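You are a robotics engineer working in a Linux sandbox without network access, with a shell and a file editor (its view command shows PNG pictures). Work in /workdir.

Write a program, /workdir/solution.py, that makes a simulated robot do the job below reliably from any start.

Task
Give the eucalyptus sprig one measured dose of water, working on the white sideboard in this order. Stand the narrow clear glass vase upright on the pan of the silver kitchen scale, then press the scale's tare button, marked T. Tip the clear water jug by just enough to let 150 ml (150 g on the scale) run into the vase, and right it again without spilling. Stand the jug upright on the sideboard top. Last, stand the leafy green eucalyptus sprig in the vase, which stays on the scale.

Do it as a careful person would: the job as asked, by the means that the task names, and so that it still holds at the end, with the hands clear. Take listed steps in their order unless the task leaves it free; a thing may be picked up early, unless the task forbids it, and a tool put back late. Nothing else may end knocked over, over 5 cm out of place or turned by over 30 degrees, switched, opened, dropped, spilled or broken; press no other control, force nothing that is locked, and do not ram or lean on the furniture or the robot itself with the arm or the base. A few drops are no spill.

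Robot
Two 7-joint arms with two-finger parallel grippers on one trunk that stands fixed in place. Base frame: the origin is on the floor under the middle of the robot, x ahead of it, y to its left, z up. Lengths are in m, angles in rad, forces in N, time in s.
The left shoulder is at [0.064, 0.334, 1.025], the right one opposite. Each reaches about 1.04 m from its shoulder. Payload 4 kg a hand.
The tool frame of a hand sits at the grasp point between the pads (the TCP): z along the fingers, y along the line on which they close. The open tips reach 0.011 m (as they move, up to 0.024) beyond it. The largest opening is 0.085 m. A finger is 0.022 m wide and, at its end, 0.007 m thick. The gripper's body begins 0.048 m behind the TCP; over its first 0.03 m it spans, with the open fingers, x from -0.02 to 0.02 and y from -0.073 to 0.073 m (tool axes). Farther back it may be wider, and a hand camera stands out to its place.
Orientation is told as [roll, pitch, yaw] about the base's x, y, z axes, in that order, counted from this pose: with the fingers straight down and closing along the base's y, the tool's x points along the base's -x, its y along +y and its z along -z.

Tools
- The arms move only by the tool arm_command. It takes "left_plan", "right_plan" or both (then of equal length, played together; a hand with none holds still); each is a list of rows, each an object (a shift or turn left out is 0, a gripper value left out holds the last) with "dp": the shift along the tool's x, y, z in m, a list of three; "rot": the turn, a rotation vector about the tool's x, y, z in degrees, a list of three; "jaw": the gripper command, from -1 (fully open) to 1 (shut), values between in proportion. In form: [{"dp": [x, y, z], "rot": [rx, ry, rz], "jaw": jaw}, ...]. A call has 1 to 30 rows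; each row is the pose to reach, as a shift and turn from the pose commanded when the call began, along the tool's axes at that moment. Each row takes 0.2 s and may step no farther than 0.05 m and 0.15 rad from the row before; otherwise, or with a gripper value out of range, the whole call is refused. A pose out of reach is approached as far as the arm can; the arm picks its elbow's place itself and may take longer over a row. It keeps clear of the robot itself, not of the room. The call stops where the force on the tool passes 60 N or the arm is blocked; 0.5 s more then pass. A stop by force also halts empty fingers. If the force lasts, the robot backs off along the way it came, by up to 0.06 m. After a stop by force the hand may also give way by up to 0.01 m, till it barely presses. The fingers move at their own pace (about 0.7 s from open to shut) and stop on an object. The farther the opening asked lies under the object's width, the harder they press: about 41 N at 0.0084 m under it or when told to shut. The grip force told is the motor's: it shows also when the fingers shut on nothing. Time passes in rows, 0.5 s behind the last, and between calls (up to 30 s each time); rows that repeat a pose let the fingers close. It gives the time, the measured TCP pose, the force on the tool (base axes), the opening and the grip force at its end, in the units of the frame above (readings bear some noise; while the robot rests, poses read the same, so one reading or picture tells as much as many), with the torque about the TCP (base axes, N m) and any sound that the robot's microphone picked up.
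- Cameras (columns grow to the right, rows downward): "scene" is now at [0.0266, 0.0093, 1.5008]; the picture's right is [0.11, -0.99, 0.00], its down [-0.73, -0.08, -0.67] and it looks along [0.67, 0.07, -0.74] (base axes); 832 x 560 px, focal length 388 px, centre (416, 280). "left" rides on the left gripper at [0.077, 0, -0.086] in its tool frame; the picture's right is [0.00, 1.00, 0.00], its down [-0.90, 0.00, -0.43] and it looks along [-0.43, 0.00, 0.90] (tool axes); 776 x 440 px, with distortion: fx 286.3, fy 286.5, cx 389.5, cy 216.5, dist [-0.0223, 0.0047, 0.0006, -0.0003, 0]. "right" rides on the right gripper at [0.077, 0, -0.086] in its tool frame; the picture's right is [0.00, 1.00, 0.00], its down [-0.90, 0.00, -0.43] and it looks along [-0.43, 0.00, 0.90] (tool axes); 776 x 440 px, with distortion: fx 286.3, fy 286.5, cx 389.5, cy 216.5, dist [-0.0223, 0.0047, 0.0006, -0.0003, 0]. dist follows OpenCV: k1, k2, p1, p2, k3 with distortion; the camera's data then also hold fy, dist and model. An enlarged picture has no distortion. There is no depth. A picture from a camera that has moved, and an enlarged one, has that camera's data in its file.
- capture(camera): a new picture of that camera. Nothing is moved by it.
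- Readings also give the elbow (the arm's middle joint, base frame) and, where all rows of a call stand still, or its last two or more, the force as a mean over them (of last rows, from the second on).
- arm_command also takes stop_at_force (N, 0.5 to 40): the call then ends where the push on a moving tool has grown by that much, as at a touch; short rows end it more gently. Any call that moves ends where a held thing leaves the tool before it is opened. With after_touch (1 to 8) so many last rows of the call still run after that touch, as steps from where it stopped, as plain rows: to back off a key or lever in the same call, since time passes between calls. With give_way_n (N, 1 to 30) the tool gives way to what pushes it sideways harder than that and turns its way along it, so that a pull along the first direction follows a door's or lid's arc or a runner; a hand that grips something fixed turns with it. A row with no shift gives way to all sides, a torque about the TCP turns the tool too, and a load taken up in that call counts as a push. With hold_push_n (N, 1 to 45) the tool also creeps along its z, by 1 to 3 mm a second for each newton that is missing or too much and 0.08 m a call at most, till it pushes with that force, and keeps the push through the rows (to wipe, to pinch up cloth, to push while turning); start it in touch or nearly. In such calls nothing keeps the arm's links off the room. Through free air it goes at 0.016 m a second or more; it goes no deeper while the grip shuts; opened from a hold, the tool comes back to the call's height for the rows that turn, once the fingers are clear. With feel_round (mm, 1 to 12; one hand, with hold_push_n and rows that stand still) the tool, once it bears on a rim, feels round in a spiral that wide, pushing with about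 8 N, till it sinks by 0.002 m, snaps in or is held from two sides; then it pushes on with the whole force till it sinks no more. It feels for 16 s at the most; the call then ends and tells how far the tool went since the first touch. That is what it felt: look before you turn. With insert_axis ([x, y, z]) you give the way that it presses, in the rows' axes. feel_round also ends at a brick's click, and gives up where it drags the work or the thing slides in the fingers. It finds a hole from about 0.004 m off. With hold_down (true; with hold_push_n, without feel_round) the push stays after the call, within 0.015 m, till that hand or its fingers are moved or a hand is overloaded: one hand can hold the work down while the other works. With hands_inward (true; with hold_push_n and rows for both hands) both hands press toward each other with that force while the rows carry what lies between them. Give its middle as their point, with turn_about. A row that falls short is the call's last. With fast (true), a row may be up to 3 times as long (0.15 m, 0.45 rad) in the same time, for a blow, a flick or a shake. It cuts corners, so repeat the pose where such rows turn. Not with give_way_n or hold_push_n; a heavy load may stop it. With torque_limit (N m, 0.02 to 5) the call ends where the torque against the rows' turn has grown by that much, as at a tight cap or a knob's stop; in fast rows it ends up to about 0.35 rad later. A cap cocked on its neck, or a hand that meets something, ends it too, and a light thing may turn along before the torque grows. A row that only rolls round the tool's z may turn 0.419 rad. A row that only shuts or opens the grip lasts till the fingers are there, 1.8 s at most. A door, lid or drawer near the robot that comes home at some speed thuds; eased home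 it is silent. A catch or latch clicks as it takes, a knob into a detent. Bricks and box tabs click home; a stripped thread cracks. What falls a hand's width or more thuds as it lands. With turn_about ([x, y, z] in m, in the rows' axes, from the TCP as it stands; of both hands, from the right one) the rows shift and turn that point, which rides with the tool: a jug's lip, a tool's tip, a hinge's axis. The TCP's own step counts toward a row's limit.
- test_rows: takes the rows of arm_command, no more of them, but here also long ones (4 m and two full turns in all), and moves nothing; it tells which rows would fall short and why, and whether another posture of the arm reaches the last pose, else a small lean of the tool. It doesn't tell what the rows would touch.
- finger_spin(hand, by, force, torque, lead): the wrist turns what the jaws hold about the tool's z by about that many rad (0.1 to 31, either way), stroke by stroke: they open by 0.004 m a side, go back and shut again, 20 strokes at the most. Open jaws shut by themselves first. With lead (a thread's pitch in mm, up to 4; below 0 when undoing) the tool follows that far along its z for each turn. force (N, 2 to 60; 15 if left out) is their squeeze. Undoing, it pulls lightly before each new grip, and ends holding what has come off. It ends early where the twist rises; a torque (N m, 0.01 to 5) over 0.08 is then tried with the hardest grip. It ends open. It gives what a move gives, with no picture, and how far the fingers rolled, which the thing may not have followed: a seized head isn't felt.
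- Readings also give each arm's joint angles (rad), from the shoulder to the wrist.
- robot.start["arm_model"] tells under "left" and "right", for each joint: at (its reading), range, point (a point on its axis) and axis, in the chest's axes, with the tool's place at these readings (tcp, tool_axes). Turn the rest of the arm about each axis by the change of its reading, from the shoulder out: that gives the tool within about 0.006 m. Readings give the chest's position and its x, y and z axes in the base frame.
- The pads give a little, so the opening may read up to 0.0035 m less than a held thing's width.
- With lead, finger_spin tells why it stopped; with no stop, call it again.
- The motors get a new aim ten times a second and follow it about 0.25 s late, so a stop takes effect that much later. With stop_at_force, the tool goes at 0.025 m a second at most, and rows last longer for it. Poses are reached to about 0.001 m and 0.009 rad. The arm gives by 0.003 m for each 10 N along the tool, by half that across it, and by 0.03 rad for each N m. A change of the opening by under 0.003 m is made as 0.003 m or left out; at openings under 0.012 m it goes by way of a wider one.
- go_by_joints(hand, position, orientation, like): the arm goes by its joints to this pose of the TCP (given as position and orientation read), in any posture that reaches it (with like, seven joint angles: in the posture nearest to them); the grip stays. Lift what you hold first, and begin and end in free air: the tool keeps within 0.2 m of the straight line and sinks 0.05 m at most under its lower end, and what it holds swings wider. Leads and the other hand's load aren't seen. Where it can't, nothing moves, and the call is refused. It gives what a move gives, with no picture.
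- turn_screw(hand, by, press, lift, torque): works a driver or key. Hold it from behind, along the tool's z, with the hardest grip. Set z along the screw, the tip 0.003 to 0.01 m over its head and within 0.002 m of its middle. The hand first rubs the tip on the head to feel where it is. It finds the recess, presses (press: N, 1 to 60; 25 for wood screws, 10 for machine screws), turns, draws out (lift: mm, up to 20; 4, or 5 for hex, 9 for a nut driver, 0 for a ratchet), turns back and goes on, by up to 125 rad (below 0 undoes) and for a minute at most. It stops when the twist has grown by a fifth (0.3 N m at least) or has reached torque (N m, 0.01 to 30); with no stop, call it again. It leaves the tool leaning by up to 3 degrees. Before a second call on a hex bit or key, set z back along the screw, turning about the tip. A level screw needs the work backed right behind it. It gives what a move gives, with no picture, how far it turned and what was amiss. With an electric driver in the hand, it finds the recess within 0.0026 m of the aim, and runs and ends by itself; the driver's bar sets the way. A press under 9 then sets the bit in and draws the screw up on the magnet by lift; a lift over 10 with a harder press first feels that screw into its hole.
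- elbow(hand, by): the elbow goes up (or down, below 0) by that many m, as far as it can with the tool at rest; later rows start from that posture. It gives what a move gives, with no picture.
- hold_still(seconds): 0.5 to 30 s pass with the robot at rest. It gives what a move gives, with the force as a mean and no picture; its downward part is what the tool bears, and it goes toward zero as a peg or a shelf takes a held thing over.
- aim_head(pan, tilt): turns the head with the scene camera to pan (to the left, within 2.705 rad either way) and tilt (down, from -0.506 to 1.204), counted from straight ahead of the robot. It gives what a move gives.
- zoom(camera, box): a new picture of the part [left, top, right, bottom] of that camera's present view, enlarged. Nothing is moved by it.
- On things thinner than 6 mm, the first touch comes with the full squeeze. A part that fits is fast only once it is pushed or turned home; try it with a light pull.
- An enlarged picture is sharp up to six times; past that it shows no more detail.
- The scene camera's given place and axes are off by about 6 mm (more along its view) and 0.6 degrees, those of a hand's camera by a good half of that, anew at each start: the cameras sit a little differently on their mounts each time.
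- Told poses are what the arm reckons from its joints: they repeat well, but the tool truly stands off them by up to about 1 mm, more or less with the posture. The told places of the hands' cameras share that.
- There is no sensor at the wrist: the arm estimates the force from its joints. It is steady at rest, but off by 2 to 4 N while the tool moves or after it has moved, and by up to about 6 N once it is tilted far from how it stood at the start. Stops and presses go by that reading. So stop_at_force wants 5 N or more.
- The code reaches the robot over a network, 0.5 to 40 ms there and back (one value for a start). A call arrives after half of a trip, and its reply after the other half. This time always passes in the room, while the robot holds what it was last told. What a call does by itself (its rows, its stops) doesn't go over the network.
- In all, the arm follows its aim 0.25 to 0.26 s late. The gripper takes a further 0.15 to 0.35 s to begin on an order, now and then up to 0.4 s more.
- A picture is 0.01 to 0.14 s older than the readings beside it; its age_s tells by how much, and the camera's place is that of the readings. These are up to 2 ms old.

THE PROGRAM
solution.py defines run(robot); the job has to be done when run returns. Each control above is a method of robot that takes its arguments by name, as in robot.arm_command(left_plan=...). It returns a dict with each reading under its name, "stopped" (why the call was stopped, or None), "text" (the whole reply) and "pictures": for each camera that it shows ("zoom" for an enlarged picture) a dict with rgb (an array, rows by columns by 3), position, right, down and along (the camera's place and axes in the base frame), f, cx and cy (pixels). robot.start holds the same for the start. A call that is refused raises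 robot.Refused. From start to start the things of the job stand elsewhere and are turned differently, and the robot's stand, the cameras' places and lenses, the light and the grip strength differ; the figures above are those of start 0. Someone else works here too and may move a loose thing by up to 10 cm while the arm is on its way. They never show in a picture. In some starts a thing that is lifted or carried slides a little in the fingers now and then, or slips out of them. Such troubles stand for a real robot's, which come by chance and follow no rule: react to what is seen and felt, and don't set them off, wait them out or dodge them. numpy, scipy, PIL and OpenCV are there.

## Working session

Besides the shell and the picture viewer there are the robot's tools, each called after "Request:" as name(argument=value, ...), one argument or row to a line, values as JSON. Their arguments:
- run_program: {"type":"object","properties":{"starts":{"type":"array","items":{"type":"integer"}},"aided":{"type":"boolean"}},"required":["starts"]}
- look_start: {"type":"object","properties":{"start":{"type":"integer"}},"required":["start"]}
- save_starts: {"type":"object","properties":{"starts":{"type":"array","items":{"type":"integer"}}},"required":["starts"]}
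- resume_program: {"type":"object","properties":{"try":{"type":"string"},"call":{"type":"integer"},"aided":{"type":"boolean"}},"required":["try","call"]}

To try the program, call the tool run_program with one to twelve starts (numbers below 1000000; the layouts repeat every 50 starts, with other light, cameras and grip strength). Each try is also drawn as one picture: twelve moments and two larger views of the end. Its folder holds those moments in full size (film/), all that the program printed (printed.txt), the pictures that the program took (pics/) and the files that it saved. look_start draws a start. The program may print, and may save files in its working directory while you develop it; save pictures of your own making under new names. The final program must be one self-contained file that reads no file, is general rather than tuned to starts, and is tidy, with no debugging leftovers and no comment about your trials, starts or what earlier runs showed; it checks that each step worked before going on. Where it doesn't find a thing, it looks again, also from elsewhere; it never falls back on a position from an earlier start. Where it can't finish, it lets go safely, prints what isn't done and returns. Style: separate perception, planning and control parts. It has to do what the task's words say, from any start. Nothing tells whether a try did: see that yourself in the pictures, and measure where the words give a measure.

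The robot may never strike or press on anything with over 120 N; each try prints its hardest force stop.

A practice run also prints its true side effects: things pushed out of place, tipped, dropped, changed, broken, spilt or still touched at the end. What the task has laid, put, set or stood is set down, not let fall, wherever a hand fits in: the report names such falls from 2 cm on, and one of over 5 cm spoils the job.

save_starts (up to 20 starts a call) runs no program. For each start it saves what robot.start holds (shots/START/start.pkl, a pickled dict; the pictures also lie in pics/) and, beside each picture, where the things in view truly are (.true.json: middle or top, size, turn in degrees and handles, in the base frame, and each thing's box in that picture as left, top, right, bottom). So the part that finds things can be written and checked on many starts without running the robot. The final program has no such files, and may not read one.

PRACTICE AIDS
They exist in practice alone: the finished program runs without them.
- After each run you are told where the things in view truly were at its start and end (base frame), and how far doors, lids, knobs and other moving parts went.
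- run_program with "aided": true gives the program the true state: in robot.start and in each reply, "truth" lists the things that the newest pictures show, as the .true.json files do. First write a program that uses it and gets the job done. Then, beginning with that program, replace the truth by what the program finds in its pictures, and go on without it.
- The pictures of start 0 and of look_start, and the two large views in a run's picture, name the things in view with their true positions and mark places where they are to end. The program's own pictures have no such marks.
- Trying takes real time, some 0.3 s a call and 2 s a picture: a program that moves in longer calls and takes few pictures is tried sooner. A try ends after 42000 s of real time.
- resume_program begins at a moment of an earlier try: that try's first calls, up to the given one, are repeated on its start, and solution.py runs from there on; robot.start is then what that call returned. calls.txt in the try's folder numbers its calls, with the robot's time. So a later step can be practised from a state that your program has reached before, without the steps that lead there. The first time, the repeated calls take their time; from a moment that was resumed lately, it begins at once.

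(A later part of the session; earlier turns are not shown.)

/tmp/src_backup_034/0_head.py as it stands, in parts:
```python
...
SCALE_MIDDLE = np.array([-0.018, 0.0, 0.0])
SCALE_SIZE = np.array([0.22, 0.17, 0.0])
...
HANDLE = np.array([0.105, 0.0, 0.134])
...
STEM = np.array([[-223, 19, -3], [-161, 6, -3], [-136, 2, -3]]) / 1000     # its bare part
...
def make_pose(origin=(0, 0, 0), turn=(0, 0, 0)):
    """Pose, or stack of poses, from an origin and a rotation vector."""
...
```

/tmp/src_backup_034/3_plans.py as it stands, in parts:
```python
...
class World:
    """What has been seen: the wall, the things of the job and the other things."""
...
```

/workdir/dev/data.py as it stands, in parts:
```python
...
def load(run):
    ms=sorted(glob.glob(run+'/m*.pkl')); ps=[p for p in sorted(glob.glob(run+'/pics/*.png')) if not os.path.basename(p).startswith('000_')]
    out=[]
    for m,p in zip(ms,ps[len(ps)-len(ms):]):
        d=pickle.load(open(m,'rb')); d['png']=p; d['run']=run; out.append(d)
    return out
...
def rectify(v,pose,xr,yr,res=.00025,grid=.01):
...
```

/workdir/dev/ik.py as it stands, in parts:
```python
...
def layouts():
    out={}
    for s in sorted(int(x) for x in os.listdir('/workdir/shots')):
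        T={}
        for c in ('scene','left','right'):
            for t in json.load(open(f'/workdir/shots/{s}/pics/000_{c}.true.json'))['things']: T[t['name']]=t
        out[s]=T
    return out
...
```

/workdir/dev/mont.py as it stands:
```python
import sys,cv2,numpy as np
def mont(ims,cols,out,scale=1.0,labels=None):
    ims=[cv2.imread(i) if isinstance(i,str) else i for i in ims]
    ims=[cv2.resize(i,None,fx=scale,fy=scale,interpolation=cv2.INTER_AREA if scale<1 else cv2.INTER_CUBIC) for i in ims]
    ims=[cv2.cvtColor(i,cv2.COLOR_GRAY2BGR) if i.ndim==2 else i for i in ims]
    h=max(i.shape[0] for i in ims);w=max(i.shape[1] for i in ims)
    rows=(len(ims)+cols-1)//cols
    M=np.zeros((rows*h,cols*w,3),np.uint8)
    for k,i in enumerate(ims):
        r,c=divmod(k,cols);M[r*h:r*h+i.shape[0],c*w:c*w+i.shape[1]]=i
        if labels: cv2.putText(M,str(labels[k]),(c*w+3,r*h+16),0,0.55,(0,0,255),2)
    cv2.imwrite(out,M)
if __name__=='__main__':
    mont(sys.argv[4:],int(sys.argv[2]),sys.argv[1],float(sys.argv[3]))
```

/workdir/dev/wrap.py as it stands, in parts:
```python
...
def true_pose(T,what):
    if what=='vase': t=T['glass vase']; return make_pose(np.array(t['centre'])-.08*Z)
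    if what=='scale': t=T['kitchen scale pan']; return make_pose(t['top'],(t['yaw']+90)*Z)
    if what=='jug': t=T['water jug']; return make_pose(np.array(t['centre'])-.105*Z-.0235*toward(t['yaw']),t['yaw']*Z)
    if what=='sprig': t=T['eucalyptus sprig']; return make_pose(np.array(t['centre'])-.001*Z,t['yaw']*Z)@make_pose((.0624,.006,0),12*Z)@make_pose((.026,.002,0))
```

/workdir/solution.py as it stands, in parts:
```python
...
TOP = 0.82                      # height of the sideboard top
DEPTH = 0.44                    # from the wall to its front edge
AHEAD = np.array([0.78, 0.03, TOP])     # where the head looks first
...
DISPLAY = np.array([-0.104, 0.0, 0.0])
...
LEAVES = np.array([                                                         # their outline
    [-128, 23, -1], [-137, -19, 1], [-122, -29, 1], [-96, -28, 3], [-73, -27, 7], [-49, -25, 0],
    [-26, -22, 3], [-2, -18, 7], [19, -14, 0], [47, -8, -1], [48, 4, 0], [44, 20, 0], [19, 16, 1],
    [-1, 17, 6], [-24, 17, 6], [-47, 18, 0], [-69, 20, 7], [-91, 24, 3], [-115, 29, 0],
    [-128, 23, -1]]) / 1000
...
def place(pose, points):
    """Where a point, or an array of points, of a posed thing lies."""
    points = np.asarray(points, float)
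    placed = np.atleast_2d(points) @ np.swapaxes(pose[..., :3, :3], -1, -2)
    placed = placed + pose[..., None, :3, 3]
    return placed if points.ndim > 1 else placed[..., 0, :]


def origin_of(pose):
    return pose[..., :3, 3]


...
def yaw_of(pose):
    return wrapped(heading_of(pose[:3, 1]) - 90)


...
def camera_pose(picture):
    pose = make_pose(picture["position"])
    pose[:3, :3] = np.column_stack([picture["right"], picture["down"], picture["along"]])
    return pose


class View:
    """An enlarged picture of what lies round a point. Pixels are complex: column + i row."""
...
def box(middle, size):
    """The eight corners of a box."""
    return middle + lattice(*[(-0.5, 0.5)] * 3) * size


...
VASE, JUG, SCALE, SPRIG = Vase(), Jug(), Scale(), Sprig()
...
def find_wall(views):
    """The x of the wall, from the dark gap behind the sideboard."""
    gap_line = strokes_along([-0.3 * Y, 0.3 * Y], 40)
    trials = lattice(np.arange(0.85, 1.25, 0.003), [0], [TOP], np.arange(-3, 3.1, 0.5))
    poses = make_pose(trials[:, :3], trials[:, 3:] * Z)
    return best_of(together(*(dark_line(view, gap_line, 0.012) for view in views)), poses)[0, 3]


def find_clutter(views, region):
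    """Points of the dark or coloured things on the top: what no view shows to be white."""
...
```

Request:
run_program(
  starts=[30,31,32,33,34,35,36,37,38,39],
)

```text
start 30: the program ran to its end; ended at 280 s after 324 calls; force stops 0; side effects: none; picture: runs/035_start30/film.png
truly, at the start (base frame, m): glass vase middle [0.69, -0.365, 0.9], turned -128.0 degrees; kitchen scale pan top [0.828, -0.117, 0.838], turned -90.0 degrees; kitchen scale tare button middle [0.724, -0.172, 0.839], slid to -0.0 (shut 0.0, open 0.002); water jug middle [0.805, 0.145, 0.925], turned 93.0 degrees; sideboard top top [0.862, -0.2, 0.82], turned -90.0 degrees; eucalyptus sprig middle [0.819, 0.323, 0.828], turned -174.0 degrees
truly, at the end (base frame, m): glass vase middle [0.812, -0.11, 0.918], turned -126.0 degrees; kitchen scale pan top [0.828, -0.117, 0.838], turned -90.0 degrees; kitchen scale tare button middle [0.724, -0.172, 0.839], slid to -0.0 (shut 0.0, open 0.002); water jug middle [0.733, 0.083, 0.925], turned 117.0 degrees; sideboard top top [0.862, -0.2, 0.82], turned -90.0 degrees; eucalyptus sprig middle [0.808, -0.104, 0.987], turned -104.0 degrees; press wheel middle [0.85, -0.555, 1.114], turned to 0.0 degrees (shut 0.0, open 2400.0)
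truly, parts that move: kitchen scale tare button slides from 0 (shut) to 2 (open) mm: -0 at the start, -0 to 1 on the way, -0 at the end; press wheel turns from 0 (shut) to 2400 (open) degrees: 0 at the start, 0 to 0 on the way, 0 at the end; press platen slides from 0 (shut) to 60 (open) mm: 0 at the start, 0 to 0 on the way, 0 at the end; top sideboard drawer slides from 0 (shut) to 328 (open) mm: 0 at the start, 0 to 0 on the way, 0 at the end; dial turns from 0 (shut) to 355 (open) degrees: 0 at the start, 0 to 0 on the way, 0 at the end; left sideboard door turns from 0 (shut) to 108 (open) degrees: 0 at the start, 0 to 0 on the way, 0 at the end
The vase holds 151 g of water.
The job is done.

start 31: the program ran to its end; ended at 369 s after 459 calls; force stops 0; side effects: none; picture: runs/035_start31/film.png
truly, at the start (base frame, m): glass vase middle [0.614, -0.174, 0.9], turned 7.0 degrees; kitchen scale pan top [0.728, 0.019, 0.838], turned -90.0 degrees; kitchen scale tare button middle [0.624, -0.036, 0.839], slid to -0.0 (shut 0.0, open 0.002); water jug middle [0.677, 0.251, 0.925], turned 54.0 degrees; sideboard top top [0.762, -0.15, 0.82], turned -90.0 degrees; eucalyptus sprig middle [0.674, 0.456, 0.828], turned -6.0 degrees
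truly, at the end (base frame, m): glass vase middle [0.718, 0.024, 0.918], turned 3.0 degrees; kitchen scale pan top [0.728, 0.019, 0.838], turned -90.0 degrees; kitchen scale tare button middle [0.624, -0.036, 0.839], slid to -0.0 (shut 0.0, open 0.002); water jug middle [0.725, 0.257, 0.925], turned 80.0 degrees; sideboard top top [0.762, -0.15, 0.82], turned -90.0 degrees; eucalyptus sprig middle [0.674, 0.379, 0.828], turned -6.0 degrees; press wheel middle [0.75, -0.505, 1.114], turned to 0.0 degrees (shut 0.0, open 2400.0); press platen middle [0.75, -0.5, 0.925], slid to 0.0 (shut 0.0, open 0.06)
truly, parts that move: kitchen scale tare button slides from 0 (shut) to 2 (open) mm: -0 at the start, -0 to 1.1 on the way, -0 at the end; press wheel turns from 0 (shut) to 2400 (open) degrees: 0 at the start, 0 to 0 on the way, 0 at the end; press platen slides from 0 (shut) to 60 (open) mm: 0 at the start, 0 to 0 on the way, 0 at the end; top sideboard drawer slides from 0 (shut) to 328 (open) mm: 0 at the start, 0 to 0 on the way, 0 at the end; dial turns from 0 (shut) to 355 (open) degrees: 0 at the start, 0 to 0 on the way, 0 at the end
Trouble: the fingers missed the sprig
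Trouble: the left arm cannot get at its work
Trouble: the left arm cannot get at its work
Trouble: the left arm cannot get at its work
Trouble: the left arm cannot get at its work
The vase holds 153 g of water.
Not done: stand the sprig in the vase.

start 32: the program ran to its end; ended at 309 s after 367 calls; force stops 0; side effects: none; picture: runs/035_start32/film.png
truly, at the start (base frame, m): glass vase middle [0.624, -0.248, 0.9], turned 160.0 degrees; kitchen scale pan top [0.728, 0.022, 0.838], turned -90.0 degrees; kitchen scale tare button middle [0.624, -0.033, 0.839], slid to -0.0 (shut 0.0, open 0.002); water jug middle [0.724, 0.249, 0.925], turned 54.0 degrees; sideboard top top [0.762, -0.15, 0.82], turned -90.0 degrees; eucalyptus sprig middle [0.726, 0.434, 0.828], turned 9.0 degrees
truly, at the end (base frame, m): glass vase middle [0.714, 0.03, 0.918], turned 159.0 degrees; kitchen scale pan top [0.728, 0.022, 0.838], turned -90.0 degrees; kitchen scale tare button middle [0.624, -0.033, 0.839], slid to -0.0 (shut 0.0, open 0.002); water jug middle [0.744, 0.259, 0.925], turned 78.0 degrees; sideboard top top [0.762, -0.15, 0.82], turned -90.0 degrees; eucalyptus sprig middle [0.71, 0.038, 0.987], turned -125.0 degrees; press wheel middle [0.75, -0.505, 1.114], turned to 0.0 degrees (shut 0.0, open 2400.0); press platen middle [0.75, -0.5, 0.925], slid to 0.0 (shut 0.0, open 0.06)
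truly, parts that move: kitchen scale tare button slides from 0 (shut) to 2 (open) mm: -0 at the start, -0 to 1.4 on the way, -0 at the end; press wheel turns from 0 (shut) to 2400 (open) degrees: 0 at the start, 0 to 0 on the way, 0 at the end; press platen slides from 0 (shut) to 60 (open) mm: 0 at the start, 0 to 0 on the way, 0 at the end; top sideboard drawer slides from 0 (shut) to 328 (open) mm: 0 at the start, 0 to 0 on the way, 0 at the end; dial turns from 0 (shut) to 355 (open) degrees: 0 at the start, 0 to 0 on the way, 0 at the end
The vase holds 152 g of water.
The job is done.

start 33: the program ran to its end; ended at 320 s after 348 calls; force stops 0; side effects: none; picture: runs/035_start33/film.png
truly, at the start (base frame, m): glass vase middle [0.592, -0.321, 0.9], turned 80.0 degrees; kitchen scale pan top [0.728, -0.125, 0.838], turned -90.0 degrees; kitchen scale tare button middle [0.624, -0.18, 0.839], slid to -0.0 (shut 0.0, open 0.002); water jug middle [0.736, 0.098, 0.925], turned -4.0 degrees; sideboard top top [0.762, -0.2, 0.82], turned -90.0 degrees; eucalyptus sprig middle [0.735, 0.335, 0.828], turned 49.0 degrees
truly, at the end (base frame, m): glass vase middle [0.717, -0.118, 0.918], turned 100.0 degrees; kitchen scale pan top [0.728, -0.125, 0.838], turned -90.0 degrees; kitchen scale tare button middle [0.624, -0.18, 0.839], slid to -0.0 (shut 0.0, open 0.002); water jug middle [0.715, 0.097, 0.925], turned 98.0 degrees; sideboard top top [0.762, -0.2, 0.82], turned -90.0 degrees; eucalyptus sprig middle [0.712, -0.113, 0.987], turned -107.0 degrees; press wheel middle [0.75, -0.555, 1.114], turned to 0.0 degrees (shut 0.0, open 2400.0); press platen middle [0.75, -0.55, 0.925], slid to 0.0 (shut 0.0, open 0.06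)
truly, parts that move: kitchen scale tare button slides from 0 (shut) to 2 (open) mm: -0 at the start, -0 to 1.5 on the way, -0 at the end; press wheel turns from 0 (shut) to 2400 (open) degrees: 0 at the start, 0 to 0 on the way, 0 at the end; press platen slides from 0 (shut) to 60 (open) mm: 0 at the start, 0 to 0 on the way, 0 at the end; top sideboard drawer slides from 0 (shut) to 328 (open) mm: 0 at the start, 0 to 0 on the way, 0 at the end; dial turns from 0 (shut) to 355 (open) degrees: 0 at the start, 0 to 0 on the way, 0 at the end
The vase holds 152 g of water.
The job is done.

start 34: the program ran to its end; ended at 318 s after 337 calls; force stops 0; side effects: none; picture: runs/035_start34/film.png
truly, at the start (base frame, m): glass vase middle [0.616, -0.26, 0.9], turned -27.0 degrees; kitchen scale pan top [0.652, -0.08, 0.838], turned -90.0 degrees; kitchen scale tare button middle [0.548, -0.135, 0.839], slid to -0.0 (shut 0.0, open 0.002); water jug middle [0.691, 0.169, 0.925], turned -27.0 degrees; sideboard top top [0.762, -0.2, 0.82], turned -90.0 degrees; eucalyptus sprig middle [0.638, 0.317, 0.828], turned 180.0 degrees
truly, at the end (base frame, m): glass vase middle [0.636, -0.068, 0.918], turned -16.0 degrees; kitchen scale pan top [0.652, -0.08, 0.838], turned -90.0 degrees; kitchen scale tare button middle [0.548, -0.135, 0.839], slid to -0.0 (shut 0.0, open 0.002); water jug middle [0.712, 0.234, 0.925], turned 77.0 degrees; sideboard top top [0.762, -0.2, 0.82], turned -90.0 degrees; eucalyptus sprig middle [0.619, -0.057, 0.984], turned -163.0 degrees; press wheel middle [0.75, -0.555, 1.114], turned to 0.0 degrees (shut 0.0, open 2400.0); press platen middle [0.75, -0.55, 0.925], slid to 0.0 (shut 0.0, open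 0.06)
truly, parts that move: kitchen scale tare button slides from 0 (shut) to 2 (open) mm: -0 at the start, -0 to 1.3 on the way, -0 at the end; press wheel turns from 0 (shut) to 2400 (open) degrees: 0 at the start, 0 to 0 on the way, 0 at the end; press platen slides from 0 (shut) to 60 (open) mm: 0 at the start, 0 to 0 on the way, 0 at the end; top sideboard drawer slides from 0 (shut) to 328 (open) mm: 0 at the start, 0 to 0 on the way, 0 at the end; dial turns from 0 (shut) to 355 (open) degrees: 0 at the start, 0 to 0 on the way, 0 at the end; left sideboard door turns from 0 (shut) to 108 (open) degrees: 0 at the start, 0 to 0 on the way, 0 at the end
The vase holds 148 g of water.
The job is done.

start 35: the program ran to its end; ended at 393 s after 490 calls; force stops 0; side effects: none; picture: runs/035_start35/film.png
truly, at the start (base frame, m): glass vase middle [0.812, -0.213, 0.9], turned -65.0 degrees; kitchen scale pan top [0.869, -0.03, 0.838], turned -90.0 degrees; kitchen scale tare button middle [0.765, -0.085, 0.839], slid to -0.0 (shut 0.0, open 0.002); water jug middle [0.867, 0.19, 0.925], turned 180.0 degrees; sideboard top top [0.862, -0.15, 0.82], turned -90.0 degrees; eucalyptus sprig middle [0.861, 0.371, 0.828], turned 26.0 degrees
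truly, at the end (base frame, m): glass vase middle [0.852, -0.024, 0.918], turned -64.0 degrees; kitchen scale pan top [0.869, -0.03, 0.838], turned -90.0 degrees; kitchen scale tare button middle [0.765, -0.085, 0.839], slid to -0.0 (shut 0.0, open 0.002); water jug middle [0.79, 0.179, 0.925], turned 94.0 degrees; sideboard top top [0.862, -0.15, 0.82], turned -90.0 degrees; eucalyptus sprig middle [0.861, 0.371, 0.828], turned 26.0 degrees; press wheel middle [0.85, -0.505, 1.114], turned to 0.0 degrees (shut 0.0, open 2400.0)
truly, parts that move: kitchen scale tare button slides from 0 (shut) to 2 (open) mm: -0 at the start, -0 to 1 on the way, -0 at the end; press wheel turns from 0 (shut) to 2400 (open) degrees: 0 at the start, 0 to 0 on the way, 0 at the end; press platen slides from 0 (shut) to 60 (open) mm: 0 at the start, 0 to 0 on the way, 0 at the end; top sideboard drawer slides from 0 (shut) to 328 (open) mm: 0 at the start, 0 to 0 on the way, 0 at the end; dial turns from 0 (shut) to 355 (open) degrees: 0 at the start, 0 to 0 on the way, 0 at the end
Trouble: the left arm cannot get at its work
Trouble: the left arm cannot get at its work
Trouble: the left arm cannot get at its work
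Trouble: the left arm cannot get at its work
Trouble: the left arm cannot get at its work
The vase holds 152 g of water.
Not done: stand the sprig in the vase.

start 36: the program ran to its end; ended at 310 s after 347 calls; force stops 0; side effects: none; picture: runs/035_start36/film.png
truly, at the start (base frame, m): glass vase middle [0.692, -0.341, 0.9], turned -107.0 degrees; kitchen scale pan top [0.855, -0.08, 0.838], turned -90.0 degrees; kitchen scale tare button middle [0.751, -0.135, 0.839], slid to -0.0 (shut 0.0, open 0.002); water jug middle [0.84, 0.12, 0.925], turned 27.0 degrees; sideboard top top [0.862, -0.2, 0.82], turned -90.0 degrees; eucalyptus sprig middle [0.789, 0.321, 0.828], turned 14.0 degrees
truly, at the end (base frame, m): glass vase middle [0.843, -0.074, 0.918], turned -96.0 degrees; kitchen scale pan top [0.855, -0.08, 0.838], turned -90.0 degrees; kitchen scale tare button middle [0.751, -0.135, 0.839], slid to -0.0 (shut 0.0, open 0.002); water jug middle [0.776, 0.138, 0.925], turned 94.0 degrees; sideboard top top [0.862, -0.2, 0.82], turned -90.0 degrees; eucalyptus sprig middle [0.825, -0.062, 0.984], turned -147.0 degrees; press wheel middle [0.85, -0.555, 1.114], turned to 0.0 degrees (shut 0.0, open 2400.0)
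truly, parts that move: kitchen scale tare button slides from 0 (shut) to 2 (open) mm: -0 at the start, -0 to 0.9 on the way, -0 at the end; press wheel turns from 0 (shut) to 2400 (open) degrees: 0 at the start, 0 to 0 on the way, 0 at the end; press platen slides from 0 (shut) to 60 (open) mm: 0 at the start, 0 to 0 on the way, 0 at the end; top sideboard drawer slides from 0 (shut) to 328 (open) mm: 0 at the start, 0 to 0 on the way, 0 at the end; dial turns from 0 (shut) to 355 (open) degrees: 0 at the start, 0 to 0 on the way, 0 at the end
The vase holds 155 g of water.
The job is done.

start 37: the program ran to its end; ended at 316 s after 337 calls; force stops 0; side effects: none; picture: runs/035_start37/film.png
truly, at the start (base frame, m): glass vase middle [0.626, -0.308, 0.9], turned 99.0 degrees; kitchen scale pan top [0.728, -0.12, 0.838], turned -90.0 degrees; kitchen scale tare button middle [0.624, -0.175, 0.839], slid to -0.0 (shut 0.0, open 0.002); water jug middle [0.771, 0.151, 0.925], turned 4.0 degrees; sideboard top top [0.762, -0.2, 0.82], turned -90.0 degrees; eucalyptus sprig middle [0.723, 0.364, 0.828], turned 162.0 degrees
truly, at the end (base frame, m): glass vase middle [0.711, -0.114, 0.918], turned 109.0 degrees; kitchen scale pan top [0.728, -0.12, 0.838], turned -90.0 degrees; kitchen scale tare button middle [0.624, -0.175, 0.839], slid to -0.0 (shut 0.0, open 0.002); water jug middle [0.76, 0.178, 0.925], turned 81.0 degrees; sideboard top top [0.762, -0.2, 0.82], turned -90.0 degrees; eucalyptus sprig middle [0.707, -0.11, 0.987], turned -111.0 degrees; press wheel middle [0.75, -0.555, 1.114], turned to 0.0 degrees (shut 0.0, open 2400.0); press platen middle [0.75, -0.55, 0.925], slid to 0.0 (shut 0.0, open 0.06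)
truly, parts that move: kitchen scale tare button slides from 0 (shut) to 2 (open) mm: -0 at the start, -0 to 1.3 on the way, -0 at the end; press wheel turns from 0 (shut) to 2400 (open) degrees: 0 at the start, 0 to 0 on the way, 0 at the end; press platen slides from 0 (shut) to 60 (open) mm: 0 at the start, 0 to 0 on the way, 0 at the end; top sideboard drawer slides from 0 (shut) to 328 (open) mm: 0 at the start, 0 to 0 on the way, 0 at the end; dial turns from 0 (shut) to 355 (open) degrees: 0 at the start, 0 to 0 on the way, 0 at the end; left sideboard door turns from 0 (shut) to 108 (open) degrees: 0 at the start, 0 to 0 on the way, 0 at the end
The vase holds 148 g of water.
The job is done.

start 38: the program ran to its end; ended at 298 s after 328 calls; force stops 0; side effects: none; picture: runs/035_start38/film.png
truly, at the start (base frame, m): glass vase middle [0.591, -0.299, 0.9], turned 173.0 degrees; kitchen scale pan top [0.694, -0.08, 0.838], turned -90.0 degrees; kitchen scale tare button middle [0.59, -0.135, 0.839], slid to -0.0 (shut 0.0, open 0.002); water jug middle [0.816, 0.092, 0.925], turned 8.0 degrees; sideboard top top [0.762, -0.2, 0.82], turned -90.0 degrees; eucalyptus sprig middle [0.707, 0.35, 0.828], turned 122.0 degrees
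truly, at the end (base frame, m): glass vase middle [0.679, -0.074, 0.918], turned -176.0 degrees; kitchen scale pan top [0.694, -0.08, 0.838], turned -90.0 degrees; kitchen scale tare button middle [0.59, -0.135, 0.839], slid to -0.0 (shut 0.0, open 0.002); water jug middle [0.767, 0.152, 0.925], turned 77.0 degrees; sideboard top top [0.762, -0.2, 0.82], turned -90.0 degrees; eucalyptus sprig middle [0.676, -0.071, 0.987], turned -108.0 degrees; press wheel middle [0.75, -0.555, 1.114], turned to 0.0 degrees (shut 0.0, open 2400.0); press platen middle [0.75, -0.55, 0.925], slid to 0.0 (shut 0.0, open 0.06)
truly, parts that move: kitchen scale tare button slides from 0 (shut) to 2 (open) mm: -0 at the start, -0 to 1.1 on the way, -0 at the end; press wheel turns from 0 (shut) to 2400 (open) degrees: 0 at the start, 0 to 0 on the way, 0 at the end; press platen slides from 0 (shut) to 60 (open) mm: 0 at the start, 0 to 0 on the way, 0 at the end; top sideboard drawer slides from 0 (shut) to 328 (open) mm: 0 at the start, 0 to 0 on the way, 0 at the end; dial turns from 0 (shut) to 355 (open) degrees: 0 at the start, 0 to 0 on the way, 0 at the end
The vase holds 151 g of water.
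The job is done.

start 39: the program ran to its end; ended at 322 s after 461 calls; force stops 0; side effects: none; picture: runs/035_start39/film.png
truly, at the start (base frame, m): glass vase middle [0.686, -0.332, 0.9], turned 71.0 degrees; kitchen scale pan top [0.866, -0.08, 0.838], turned -90.0 degrees; kitchen scale tare button middle [0.762, -0.135, 0.839], slid to -0.0 (shut 0.0, open 0.002); water jug middle [0.817, 0.166, 0.925], turned 90.0 degrees; sideboard top top [0.862, -0.2, 0.82], turned -90.0 degrees; eucalyptus sprig middle [0.949, 0.22, 0.828], turned -95.0 degrees
truly, at the end (base frame, m): glass vase middle [0.85, -0.072, 0.918], turned 70.0 degrees; kitchen scale pan top [0.866, -0.08, 0.838], turned -90.0 degrees; kitchen scale tare button middle [0.762, -0.135, 0.839], slid to -0.0 (shut 0.0, open 0.002); water jug middle [0.755, 0.136, 0.925], turned 94.0 degrees; sideboard top top [0.862, -0.2, 0.82], turned -90.0 degrees; eucalyptus sprig middle [0.949, 0.22, 0.828], turned -95.0 degrees; press wheel middle [0.85, -0.555, 1.114], turned to 0.0 degrees (shut 0.0, open 2400.0)
truly, parts that move: kitchen scale tare button slides from 0 (shut) to 2 (open) mm: -0 at the start, -0 to 1.4 on the way, -0 at the end; press wheel turns from 0 (shut) to 2400 (open) degrees: 0 at the start, 0 to 0 on the way, 0 at the end; press platen slides from 0 (shut) to 60 (open) mm: 0 at the start, 0 to 0 on the way, 0 at the end; top sideboard drawer slides from 0 (shut) to 328 (open) mm: 0 at the start, 0 to 0 on the way, 0 at the end; dial turns from 0 (shut) to 355 (open) degrees: 0 at the start, 0 to 0 on the way, 0 at the end
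Trouble: the left arm cannot get at its work
Trouble: the left arm cannot get at its work
Trouble: the left arm cannot get at its work
Trouble: the left arm cannot get at its work
Trouble: the left arm cannot get at its work
The vase holds 149 g of water.
Not done: stand the sprig in the vase.
```

```bash
cd /workdir && cat dev/t_plan.py; ls runs/035_start39/film | head -20; ls runs/035_start39/pics | head -24 | tr '\n' ' '; cat runs/035_start39/pics/005_zoom.json; for s in 31 35 39; do python3 - <<E
import cv2
im=cv2.imread('runs/035_start$s/film.png'); cv2.imwrite('dev/v/e$s.png',im[660:900,150:480])
E
done; python3 dev/mont.py dev/v/w.png 3 1.5 dev/v/e31.png dev/v/e35.png dev/v/e39.png
```

```text
exec(open('/workdir/dev/data.py').read())
L,R=Arm(_st,'left'),Arm(_st,'right')
def world_of(s):
    T={}
    for f in glob.glob(f'/workdir/shots/{s}/**/*.true.json',recursive=True):
        j=json.load(open(f)); j=j if isinstance(j,list) else j.get('things',j)
        for t in j: T[t['name']]=t
    if len([n for n in ('glass vase','kitchen scale pan','water jug','eucalyptus sprig') if n in T])<4: return None
    sb=T['sideboard top']['top'] if 'sideboard top' in T else [.812,-.2,.82]
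    P=np.vstack([filled(box(np.array([sb[0]-.01,sb[1]-.35,.97]),(.28,.4,.3)),.01),filled(box(np.array([sb[0]+.098,sb[1]+.01,.91]),(.06,.06,.15)),.01)])
    return World(sb[0]+.23,{sh:true_pose(T,sh.name) for sh in (VASE,JUG,SCALE,SPRIG)},KDTree(P))
for s in map(int,sys.argv[1:]):
    w=world_of(s)
    if w is None: print(s,'no truth'); continue
    t=time.time(); o=[f'{s} jug {w[JUG][:2,3].round(2)} {yaw_of(w[JUG]):.0f}']
    def ch(name,A,plans,now,without,op):
        p=A.choose(plans,now,w.space((),without),hand_balls(op)); o.append(f'{name}:'+('NONE' if p is None else f'{p.cost:.1f}')); return p
    p=ch('vase',R,vase_plans(w),REST,VASE,WIDE); w.poses[VASE]=make_pose(w.pan_spot())
    p=ch('tare',R,tare_plans(w),p.posture,None,0); p=ch('watch',R,watch_plans(w),p.posture,None,WIDE)
    now=REST
    for i in range(7):
        p=L.choose(pour_plans(w,w[JUG]),now,w.space((),JUG),hand_balls(HANDLE_OPENING))
        if p: o.append(f'pour:{p.cost:.1f}'); break
        p=L.choose(slide_plans(w),now,w.space((),JUG),hand_balls(HANDLE_OPENING)) if w[JUG][0,3]>.83 else None
        if p: w.poses[JUG]=p['slid']@inverse(p['grip'])@w[JUG]; o.append(f'slide{w[JUG][:2,3].round(2)}')
        else:
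            spot=np.minimum(origin_of(w[JUG]),(.8,9,9)); cs={y:L.choose(pour_plans(w,make_pose(spot,y*Z)),now,w.space((),JUG),hand_balls(HANDLE_OPENING)) for y in (70,85,100,115)}
            want=min(cs,key=lambda y:(cs[y].cost if cs[y] else 99)+abs(wrapped(y-yaw_of(w[JUG])))/60)
            p=L.choose(turn_plans(w,want),now,w.space((),JUG),hand_balls(RIM_OPENING))
            if not p: o.append('STUCK'); break
            w.poses[JUG]=p['turned']@inverse(p['grip'])@w[JUG]; o.append(f'turn{yaw_of(w[JUG]):.0f}')
        now=p.posture
    if p:
        q=ch('rest',L,jug_rest_plans(w,p['upright']),p.posture,JUG,HANDLE_OPENING)
        if q: w.poses[JUG]=q['down']@inverse(holding(np.eye(4),SAG)); o.append(f'{w[JUG][:2,3].round(2)} {yaw_of(w[JUG]):.0f}')
    p=ch('sprig',L,sprig_plans(w),now,None,SPRIG_OPENING)
    if p: o.append('lean%.0f'%(180-tilt_of(p['grip']))); ch('insert',L,insert_plans(w,inverse(p['grip'])@w[SPRIG]),p.posture,None,SPRIG_OPENING)
    print(*o,f'{time.time()-t:.0f}s',flush=True)
00_0s.png
01_18s.png
02_45s.png
03_63s.png
04_87s.png
05_105s.png
06_132s.png
07_156s.png
08_194s.png
09_227s.png
10_284s.png
11_322s.png
000_left.json 000_left.png 000_right.json 000_right.png 000_scene.json 000_scene.png 002_scene.json 002_scene.png 012_zoom.json 012_zoom.png 013_zoom.json 013_zoom.png 014_zoom.json 014_zoom.png 015_zoom.json 015_zoom.png 016_zoom.json 016_zoom.png 017_zoom.json 017_zoom.png 018_zoom.json 018_zoom.png 019_zoom.json 019_zoom.png cat: runs/035_start39/pics/005_zoom.json: No such file or directory
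```

View /workdir/dev/v/w.png

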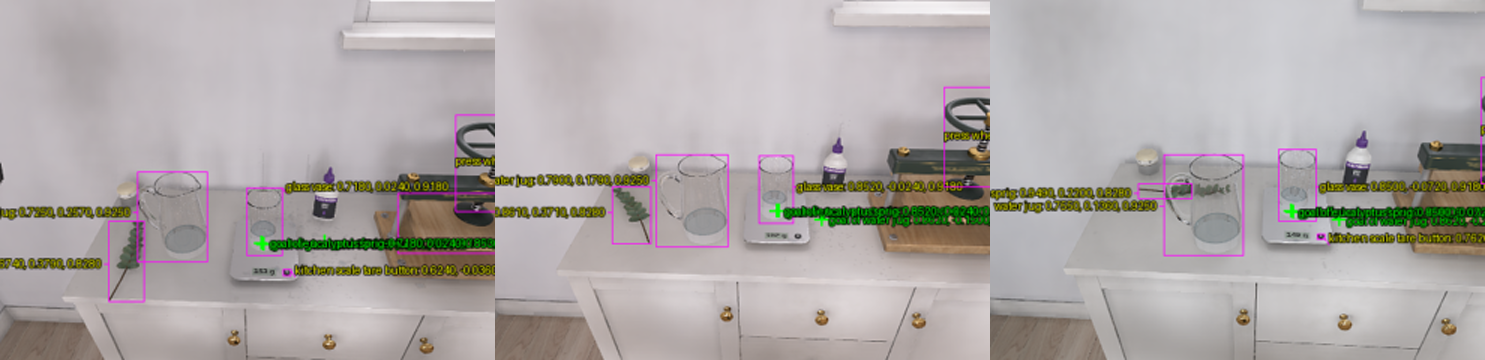

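```bash
cd /workdir && ls shots | tr '\n' ' '; cat runs/035_start39/pics/014_zoom.json; echo; head -32 runs/035_start39/calls.txt | cut -c1-150; ls runs/035_start39
```

```text
0 1 10 11 114 116 12 122 124 128 129 13 14 15 16 164 17 178 18 19 2 20 21 214 22 228 23 24 25 26 264 27 28 29 3 4 5 56 59 6 60 64 66 7 72 74 78 79 8 9 {"position": [0.0341, 0.0046, 1.5139], "right": [0.0501, -0.9987, 0.0], "down": [-0.6286, -0.0316, -0.7771], "along": [0.7761, 0.039, -0.6294], "f": 383.8, "cx": 416.0, "cy": 280.0, "age_s": 0.018}
1 1.1 s aim_head
2 1.1 s capture
3 5.0 s go_by_joints
4 9.7 s go_by_joints
5 10.7 s hold_still
6 11.4 s arm_command
7 18.2 s go_by_joints
8 19.2 s hold_still
9 19.9 s arm_command
10 19.9 s zoom
11 19.9 s zoom
12 20.0 s zoom
13 20.0 s zoom
14 20.0 s zoom
15 20.1 s zoom
16 20.2 s zoom
17 20.2 s zoom
18 20.4 s zoom
19 20.4 s zoom
20 20.6 s zoom
21 20.7 s zoom
22 21.5 s zoom
23 21.9 s zoom
24 22.3 s zoom
25 22.4 s zoom
26 22.4 s zoom
27 22.5 s zoom
28 23.5 s arm_command
29 27.0 s go_by_joints
30 30.1 s go_by_joints
31 31.1 s hold_still
32 31.1 s zoom
calls.txt
film
film.png
pics
printed.txt
solution.py
```

Request:
save_starts(
  starts=[30,31,32,33,34,35,36,37,38,39],
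)

```text
shots/30: start.pkl, pics/000_scene.true.json, pics/000_right.true.json, pics/000_left.true.json
shots/31: start.pkl, pics/000_scene.true.json, pics/000_right.true.json, pics/000_left.true.json
shots/32: start.pkl, pics/000_scene.true.json, pics/000_right.true.json, pics/000_left.true.json
shots/33: start.pkl, pics/000_scene.true.json, pics/000_right.true.json, pics/000_left.true.json
shots/34: start.pkl, pics/000_scene.true.json, pics/000_right.true.json, pics/000_left.true.json
shots/35: start.pkl, pics/000_scene.true.json, pics/000_right.true.json, pics/000_left.true.json
shots/36: start.pkl, pics/000_scene.true.json, pics/000_right.true.json, pics/000_left.true.json
shots/37: start.pkl, pics/000_scene.true.json, pics/000_right.true.json, pics/000_left.true.json
shots/38: start.pkl, pics/000_scene.true.json, pics/000_right.true.json, pics/000_left.true.json
shots/39: start.pkl, pics/000_scene.true.json, pics/000_right.true.json, pics/000_left.true.json
```

```bash
cd /workdir && cp solution.py dev/final_035.py && cat > dev/layouts.py <<'E'
# builds dev/layouts.pkl: truth and the perceived wall + clutter of each layout that has been run
exec(open('/workdir/dev/data.py').read())
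def truth_of(s):
    T={}
    for k in range(s,300,50):
        for f in glob.glob(f'/workdir/shots/{k}/**/*.true.json',recursive=True):
            j=json.load(open(f)); j=j if isinstance(j,list) else j.get('things',j)
            for t in j: T.setdefault(t['name'],t)
    return T
def picture(f):
    p={k:np.array(v) if isinstance(v,list) else v for k,v in json.load(open(f)).items()}; p['rgb']=cv2.imread(f[:-4]+'png')[...,::-1].copy(); return p
def views_of(s):
    for run in sorted([r for k in range(s,200,50) for r in glob.glob(f'/workdir/runs/0*_start{k}')],reverse=True):
        fs=sorted(glob.glob(run+'/pics/*_zoom.json'))[:7]; ps=[picture(f) for f in fs]
        wide=[i for i,p in enumerate(ps) if p['f']<420 and abs(p['cx']-p['rgb'].shape[1]/2)<12 and abs(p['cy']-p['rgb'].shape[0]/2)<12]
        if len(wide)==3 and ps[wide[0]]['rgb'].shape[0]==560: return run,[View(ps[i],place(camera_pose(ps[i]),Z)) for i in wide],View(ps[wide[-1]+1],AHEAD)
if __name__=='__main__':
    out={}
    for s in range(40):
        T=truth_of(s); v=views_of(s)
        if not v or any(n not in T for n in ('glass vase','kitchen scale pan','water jug','eucalyptus sprig')): print(s,'missing',v and v[0],list(T)); continue
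        run,views,over=v; wall=find_wall([over]); poses={sh.name:true_pose(T,sh.name) for sh in (VASE,JUG,SCALE,SPRIG)}
        P=find_clutter(views,box((wall-DEPTH/2)*X+TOP*Z,(DEPTH-.02,1.4,0)))
        known=np.vstack([place(poses['sprig'],LEAVES),origin_of(poses['vase']),origin_of(poses['jug']),place(poses['scale'],DISPLAY)])
        P=P[KDTree(known[:,:2]).query(P[:,:2])[0]>.075]
        sb=T.get('sideboard top',{}); out[s]=dict(wall=wall,poses=poses,clutter=P,sb=sb.get('top'),T=T)
        print(s,'wall %.3f'%wall,sb.get('top'),sb.get('size'),'jug',poses['jug'][:2,3].round(2),'sprig mid',T['eucalyptus sprig']['centre'][:2],'grip',poses['sprig'][:2,3].round(2),round(yaw_of(poses['sprig'])))
    pickle.dump(out,open('/workdir/dev/layouts.pkl','wb'))
    print({n:(t.get('centre') or t.get('top'),t.get('size')) for n,t in out[35]['T'].items()})
E
python3 dev/layouts.py
```

```text
0 missing None ['glass vase', 'kitchen scale pan', 'kitchen scale tare button', 'water jug', 'sideboard top', 'eucalyptus sprig']
1 wall 1.045 [0.812, -0.2, 0.82] [1.24, 0.428] jug [0.84 0.2 ] sprig mid [0.695, 0.319] grip [0.69 0.41] 97
2 wall 0.991 [0.762, -0.2, 0.82] [1.24, 0.428] jug [0.71 0.19] sprig mid [0.657, 0.346] grip [0.57 0.32] -160
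3 wall 1.066 [0.862, -0.25, 0.82] [1.24, 0.428] jug [0.91 0.13] sprig mid [0.804, 0.279] grip [0.72 0.28] -179
4 wall 1.045 [0.812, -0.15, 0.82] [1.24, 0.428] jug [0.82 0.27] sprig mid [0.727, 0.453] grip [0.64 0.44] -166
5 wall 0.961 None None jug [0.69 0.21] sprig mid [0.673, 0.396] grip [0.58 0.4 ] 179
6 missing None ['glass vase', 'kitchen scale pan', 'kitchen scale tare button', 'water jug', 'sideboard top', 'eucalyptus sprig']
7 wall 1.072 [0.862, -0.2, 0.82] [1.24, 0.428] jug [0.84 0.18] sprig mid [0.739, 0.356] grip [0.65 0.35] -172
8 wall 1.057 [0.812, -0.15, 0.82] [1.24, 0.428] jug [0.82 0.17] sprig mid [0.731, 0.405] grip [0.66 0.46] 147
9 wall 0.973 [0.762, -0.2, 0.82] [1.24, 0.428] jug [0.78 0.14] sprig mid [0.602, 0.347] grip [0.6  0.26] -87
10 wall 1.054 [0.812, -0.25, 0.82] [1.24, 0.428] jug [0.76 0.06] sprig mid [0.696, 0.303] grip [0.62 0.36] 147
11 wall 1.099 [0.862, -0.25, 0.82] [1.24, 0.428] jug [0.9  0.09] sprig mid [0.757, 0.324] grip [0.67 0.32] -177
12 wall 1.039 [0.812, -0.2, 0.82] [1.24, 0.428] jug [0.8  0.18] sprig mid [0.764, 0.392] grip [0.68 0.38] -168
13 wall 0.976 [0.762, -0.15, 0.82] [1.24, 0.428] jug [0.8  0.24] sprig mid [0.719, 0.407] grip [0.64 0.38] -157
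14 missing None ['glass vase', 'kitchen scale pan', 'kitchen scale tare button', 'water jug', 'sideboard top', 'eucalyptus sprig']
15 wall 1.057 [0.812, -0.2, 0.82] [1.24, 0.428] jug [0.8  0.19] sprig mid [0.767, 0.393] grip [0.86 0.4 ] 5
16 wall 1.054 [0.812, -0.2, 0.82] [1.24, 0.428] jug [0.73 0.15] sprig mid [0.802, 0.371] grip [0.72 0.4 ] 161
17 wall 1.078 None None jug [0.93 0.16] sprig mid [0.766, 0.341] grip [0.85 0.37] 24
18 wall 1.021 [0.812, -0.15, 0.82] [1.24, 0.428] jug [0.75 0.24] sprig mid [0.755, 0.427] grip [0.67 0.42] -172
19 wall 1.048 [0.812, -0.25, 0.82] [1.24, 0.428] jug [0.84 0.09] sprig mid [0.73, 0.3] grip [0.71 0.39] 106
20 wall 1.102 [0.862, -0.15, 0.82] [1.24, 0.428] jug [0.8  0.25] sprig mid [0.826, 0.398] grip [0.74 0.38] -165
21 missing None ['glass vase', 'kitchen scale pan', 'kitchen scale tare button', 'water jug', 'sideboard top', 'eucalyptus sprig']
22 wall 1.033 [0.812, -0.15, 0.82] [1.24, 0.428] jug [0.86 0.17] sprig mid [0.67, 0.277] grip [0.67 0.37] 93
23 wall 1.090 [0.862, -0.25, 0.82] [1.24, 0.428] jug [0.78 0.1 ] sprig mid [0.747, 0.299] grip [0.66 0.3 ] -176
24 wall 1.060 [0.812, -0.2, 0.82] [1.24, 0.428] jug [0.86 0.18] sprig mid [0.763, 0.38] grip [0.68 0.37] -168
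25 wall 1.027 [0.812, -0.15, 0.82] [1.24, 0.428] jug [0.86 0.21] sprig mid [0.743, 0.386] grip [0.65 0.38] -172
26 wall 1.000 [0.762, -0.25, 0.82] [1.24, 0.428] jug [0.82 0.14] sprig mid [0.682, 0.359] grip [0.77 0.38] 15
27 wall 1.072 [0.812, -0.2, 0.82] [1.24, 0.428] jug [0.86 0.19] sprig mid [0.763, 0.384] grip [0.68 0.37] -168
28 wall 1.093 [0.862, -0.25, 0.82] [1.24, 0.428] jug [0.88 0.09] sprig mid [0.773, 0.235] grip [0.69 0.22] -166
29 wall 1.072 [0.812, -0.15, 0.82] [1.24, 0.428] jug [0.83 0.15] sprig mid [0.849, 0.309] grip [0.76 0.3 ] -168
30 wall 1.090 [0.862, -0.2, 0.82] [1.24, 0.428] jug [0.81 0.12] sprig mid [0.819, 0.323] grip [0.73 0.3 ] -162
31 wall 0.994 [0.762, -0.15, 0.82] [1.24, 0.428] jug [0.66 0.23] sprig mid [0.674, 0.456] grip [0.76 0.46] 6
32 wall 1.009 [0.762, -0.15, 0.82] [1.24, 0.428] jug [0.71 0.23] sprig mid [0.726, 0.434] grip [0.81 0.46] 21
33 wall 0.994 [0.762, -0.2, 0.82] [1.24, 0.428] jug [0.71 0.1 ] sprig mid [0.735, 0.335] grip [0.78 0.41] 61
34 wall 0.982 [0.762, -0.2, 0.82] [1.24, 0.428] jug [0.67 0.18] sprig mid [0.638, 0.317] grip [0.55 0.3 ] -168
35 wall 1.084 [0.862, -0.15, 0.82] [1.24, 0.428] jug [0.89 0.19] sprig mid [0.861, 0.371] grip [0.93 0.42] 38
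36 wall 1.105 [0.862, -0.2, 0.82] [1.24, 0.428] jug [0.82 0.11] sprig mid [0.789, 0.321] grip [0.87 0.36] 26
37 wall 0.988 [0.762, -0.2, 0.82] [1.24, 0.428] jug [0.75 0.15] sprig mid [0.723, 0.364] grip [0.64 0.38] 174
38 wall 0.997 [0.762, -0.2, 0.82] [1.24, 0.428] jug [0.79 0.09] sprig mid [0.707, 0.35] grip [0.65 0.42] 134
39 wall 1.105 [0.862, -0.2, 0.82] [1.24, 0.428] jug [0.82 0.14] sprig mid [0.949, 0.22] grip [0.95 0.13] -83
{'glass vase': ([0.812, -0.213, 0.9], [0.085, 0.085, 0.16]), 'kitchen scale pan': ([0.869, -0.03, 0.838], [0.146, 0.14]), 'kitchen scale tare button': ([0.765, -0.085, 0.839], None), 'water jug': ([0.867, 0.19, 0.925], [0.175, 0.119, 0.21]), 'sideboard top': ([0.862, -0.15, 0.82], [1.24, 0.428]), 'eucalyptus sprig': ([0.861, 0.371, 0.828], [0.273, 0.083, 0.016])}
```

```bash
cd /workdir && cat > dev/topview.py <<'E'
def topview(w,sb=None,extra=(),label=''):
    S=600; im=np.full((400,660,3),255,np.uint8); px=lambda p:(int((0.62-p[1])*S),int((1.15-p[0])*S))
    if sb: cv2.rectangle(im,px((sb[0]+.214,sb[1]+.62)),px((sb[0]-.214,sb[1]-.62)),(0,0,0),1)
    P=w.clutter.data
    for p in P[np.argsort(P[:,2])]: h=(p[2]-TOP)/.36; cv2.circle(im,px(p),3,(int(255*(1-h)),int(200*(1-h)),int(255*h)),-1)
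    cv2.line(im,px((w.wall,.6)),px((w.wall,-.6)),(0,0,255),1)
    cv2.circle(im,px(w[JUG][:3,3]),int(.06*S),(200,0,0),2); cv2.line(im,px(w[JUG][:3,3]),px(place(w[JUG],HANDLE)),(200,0,0),2)
    cv2.circle(im,px(w[VASE][:3,3]),int(.042*S),(100,100,0),2)
    cv2.polylines(im,[np.array([px(p) for p in place(w[SCALE],box(SCALE_MIDDLE,SCALE_SIZE)[[0,4,6,2]])])],True,(90,90,90),1)
    for k,s in enumerate([*extra,w[SPRIG]]):
        for pts in (LEAVES,STEM): cv2.polylines(im,[np.array([px(p) for p in place(s,pts)])],False,(0,150,0) if k==len(extra) else (0,140,255) if k==0 else (200,0,200),2)
    cv2.putText(im,label,(5,392),0,.6,(0,0,0),2)
    return im
E
python3 - <<'E'
exec(open('/workdir/dev/data.py').read()); exec(open('/workdir/dev/topview.py').read())
LY=pickle.load(open('dev/layouts.pkl','rb'))
ims=[]
for s in (31,35,39,33,26,9):
    d=LY[s]; w=World(d['wall'],{sh:d['poses'][sh.name] for sh in (VASE,JUG,SCALE,SPRIG)},KDTree(d['clutter'])); ims.append(topview(w,d['sb'],label=str(s)))
mont(ims,3,'dev/v/w.png',0.7)
E
```

```text
(no output)
```

View /workdir/dev/v/w.png

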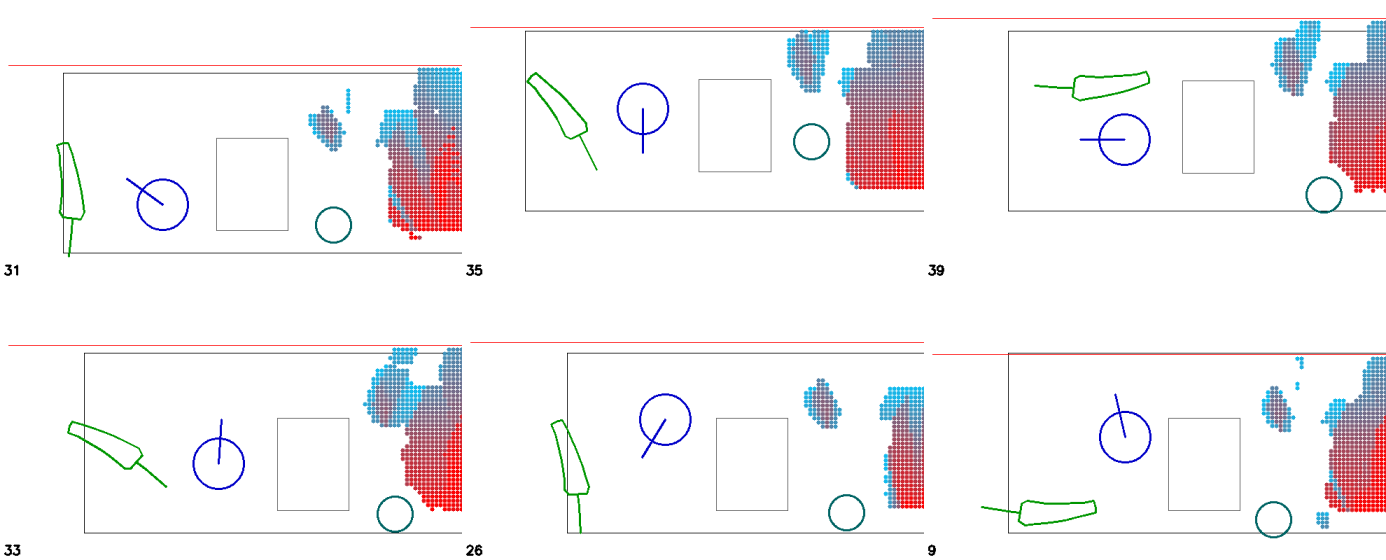

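```bash
cd /workdir && python3 - <<'E'
__name__='x'; exec(open('/workdir/dev/layouts.py').read())
ims=[]
for s in (35,26,31):
    run,views,over=views_of(s)
    for v in (views[0],views[1]):
        ims.append(rectify(v,make_pose((0,0,TOP),-90*Z),(-.7,0.0),(.5,1.2),res=.0015,grid=.05))
mont([ims[i] for i in (0,2,4,1,3,5)],3,'dev/v/w.png',1)
E
```

```text
(no output)
```

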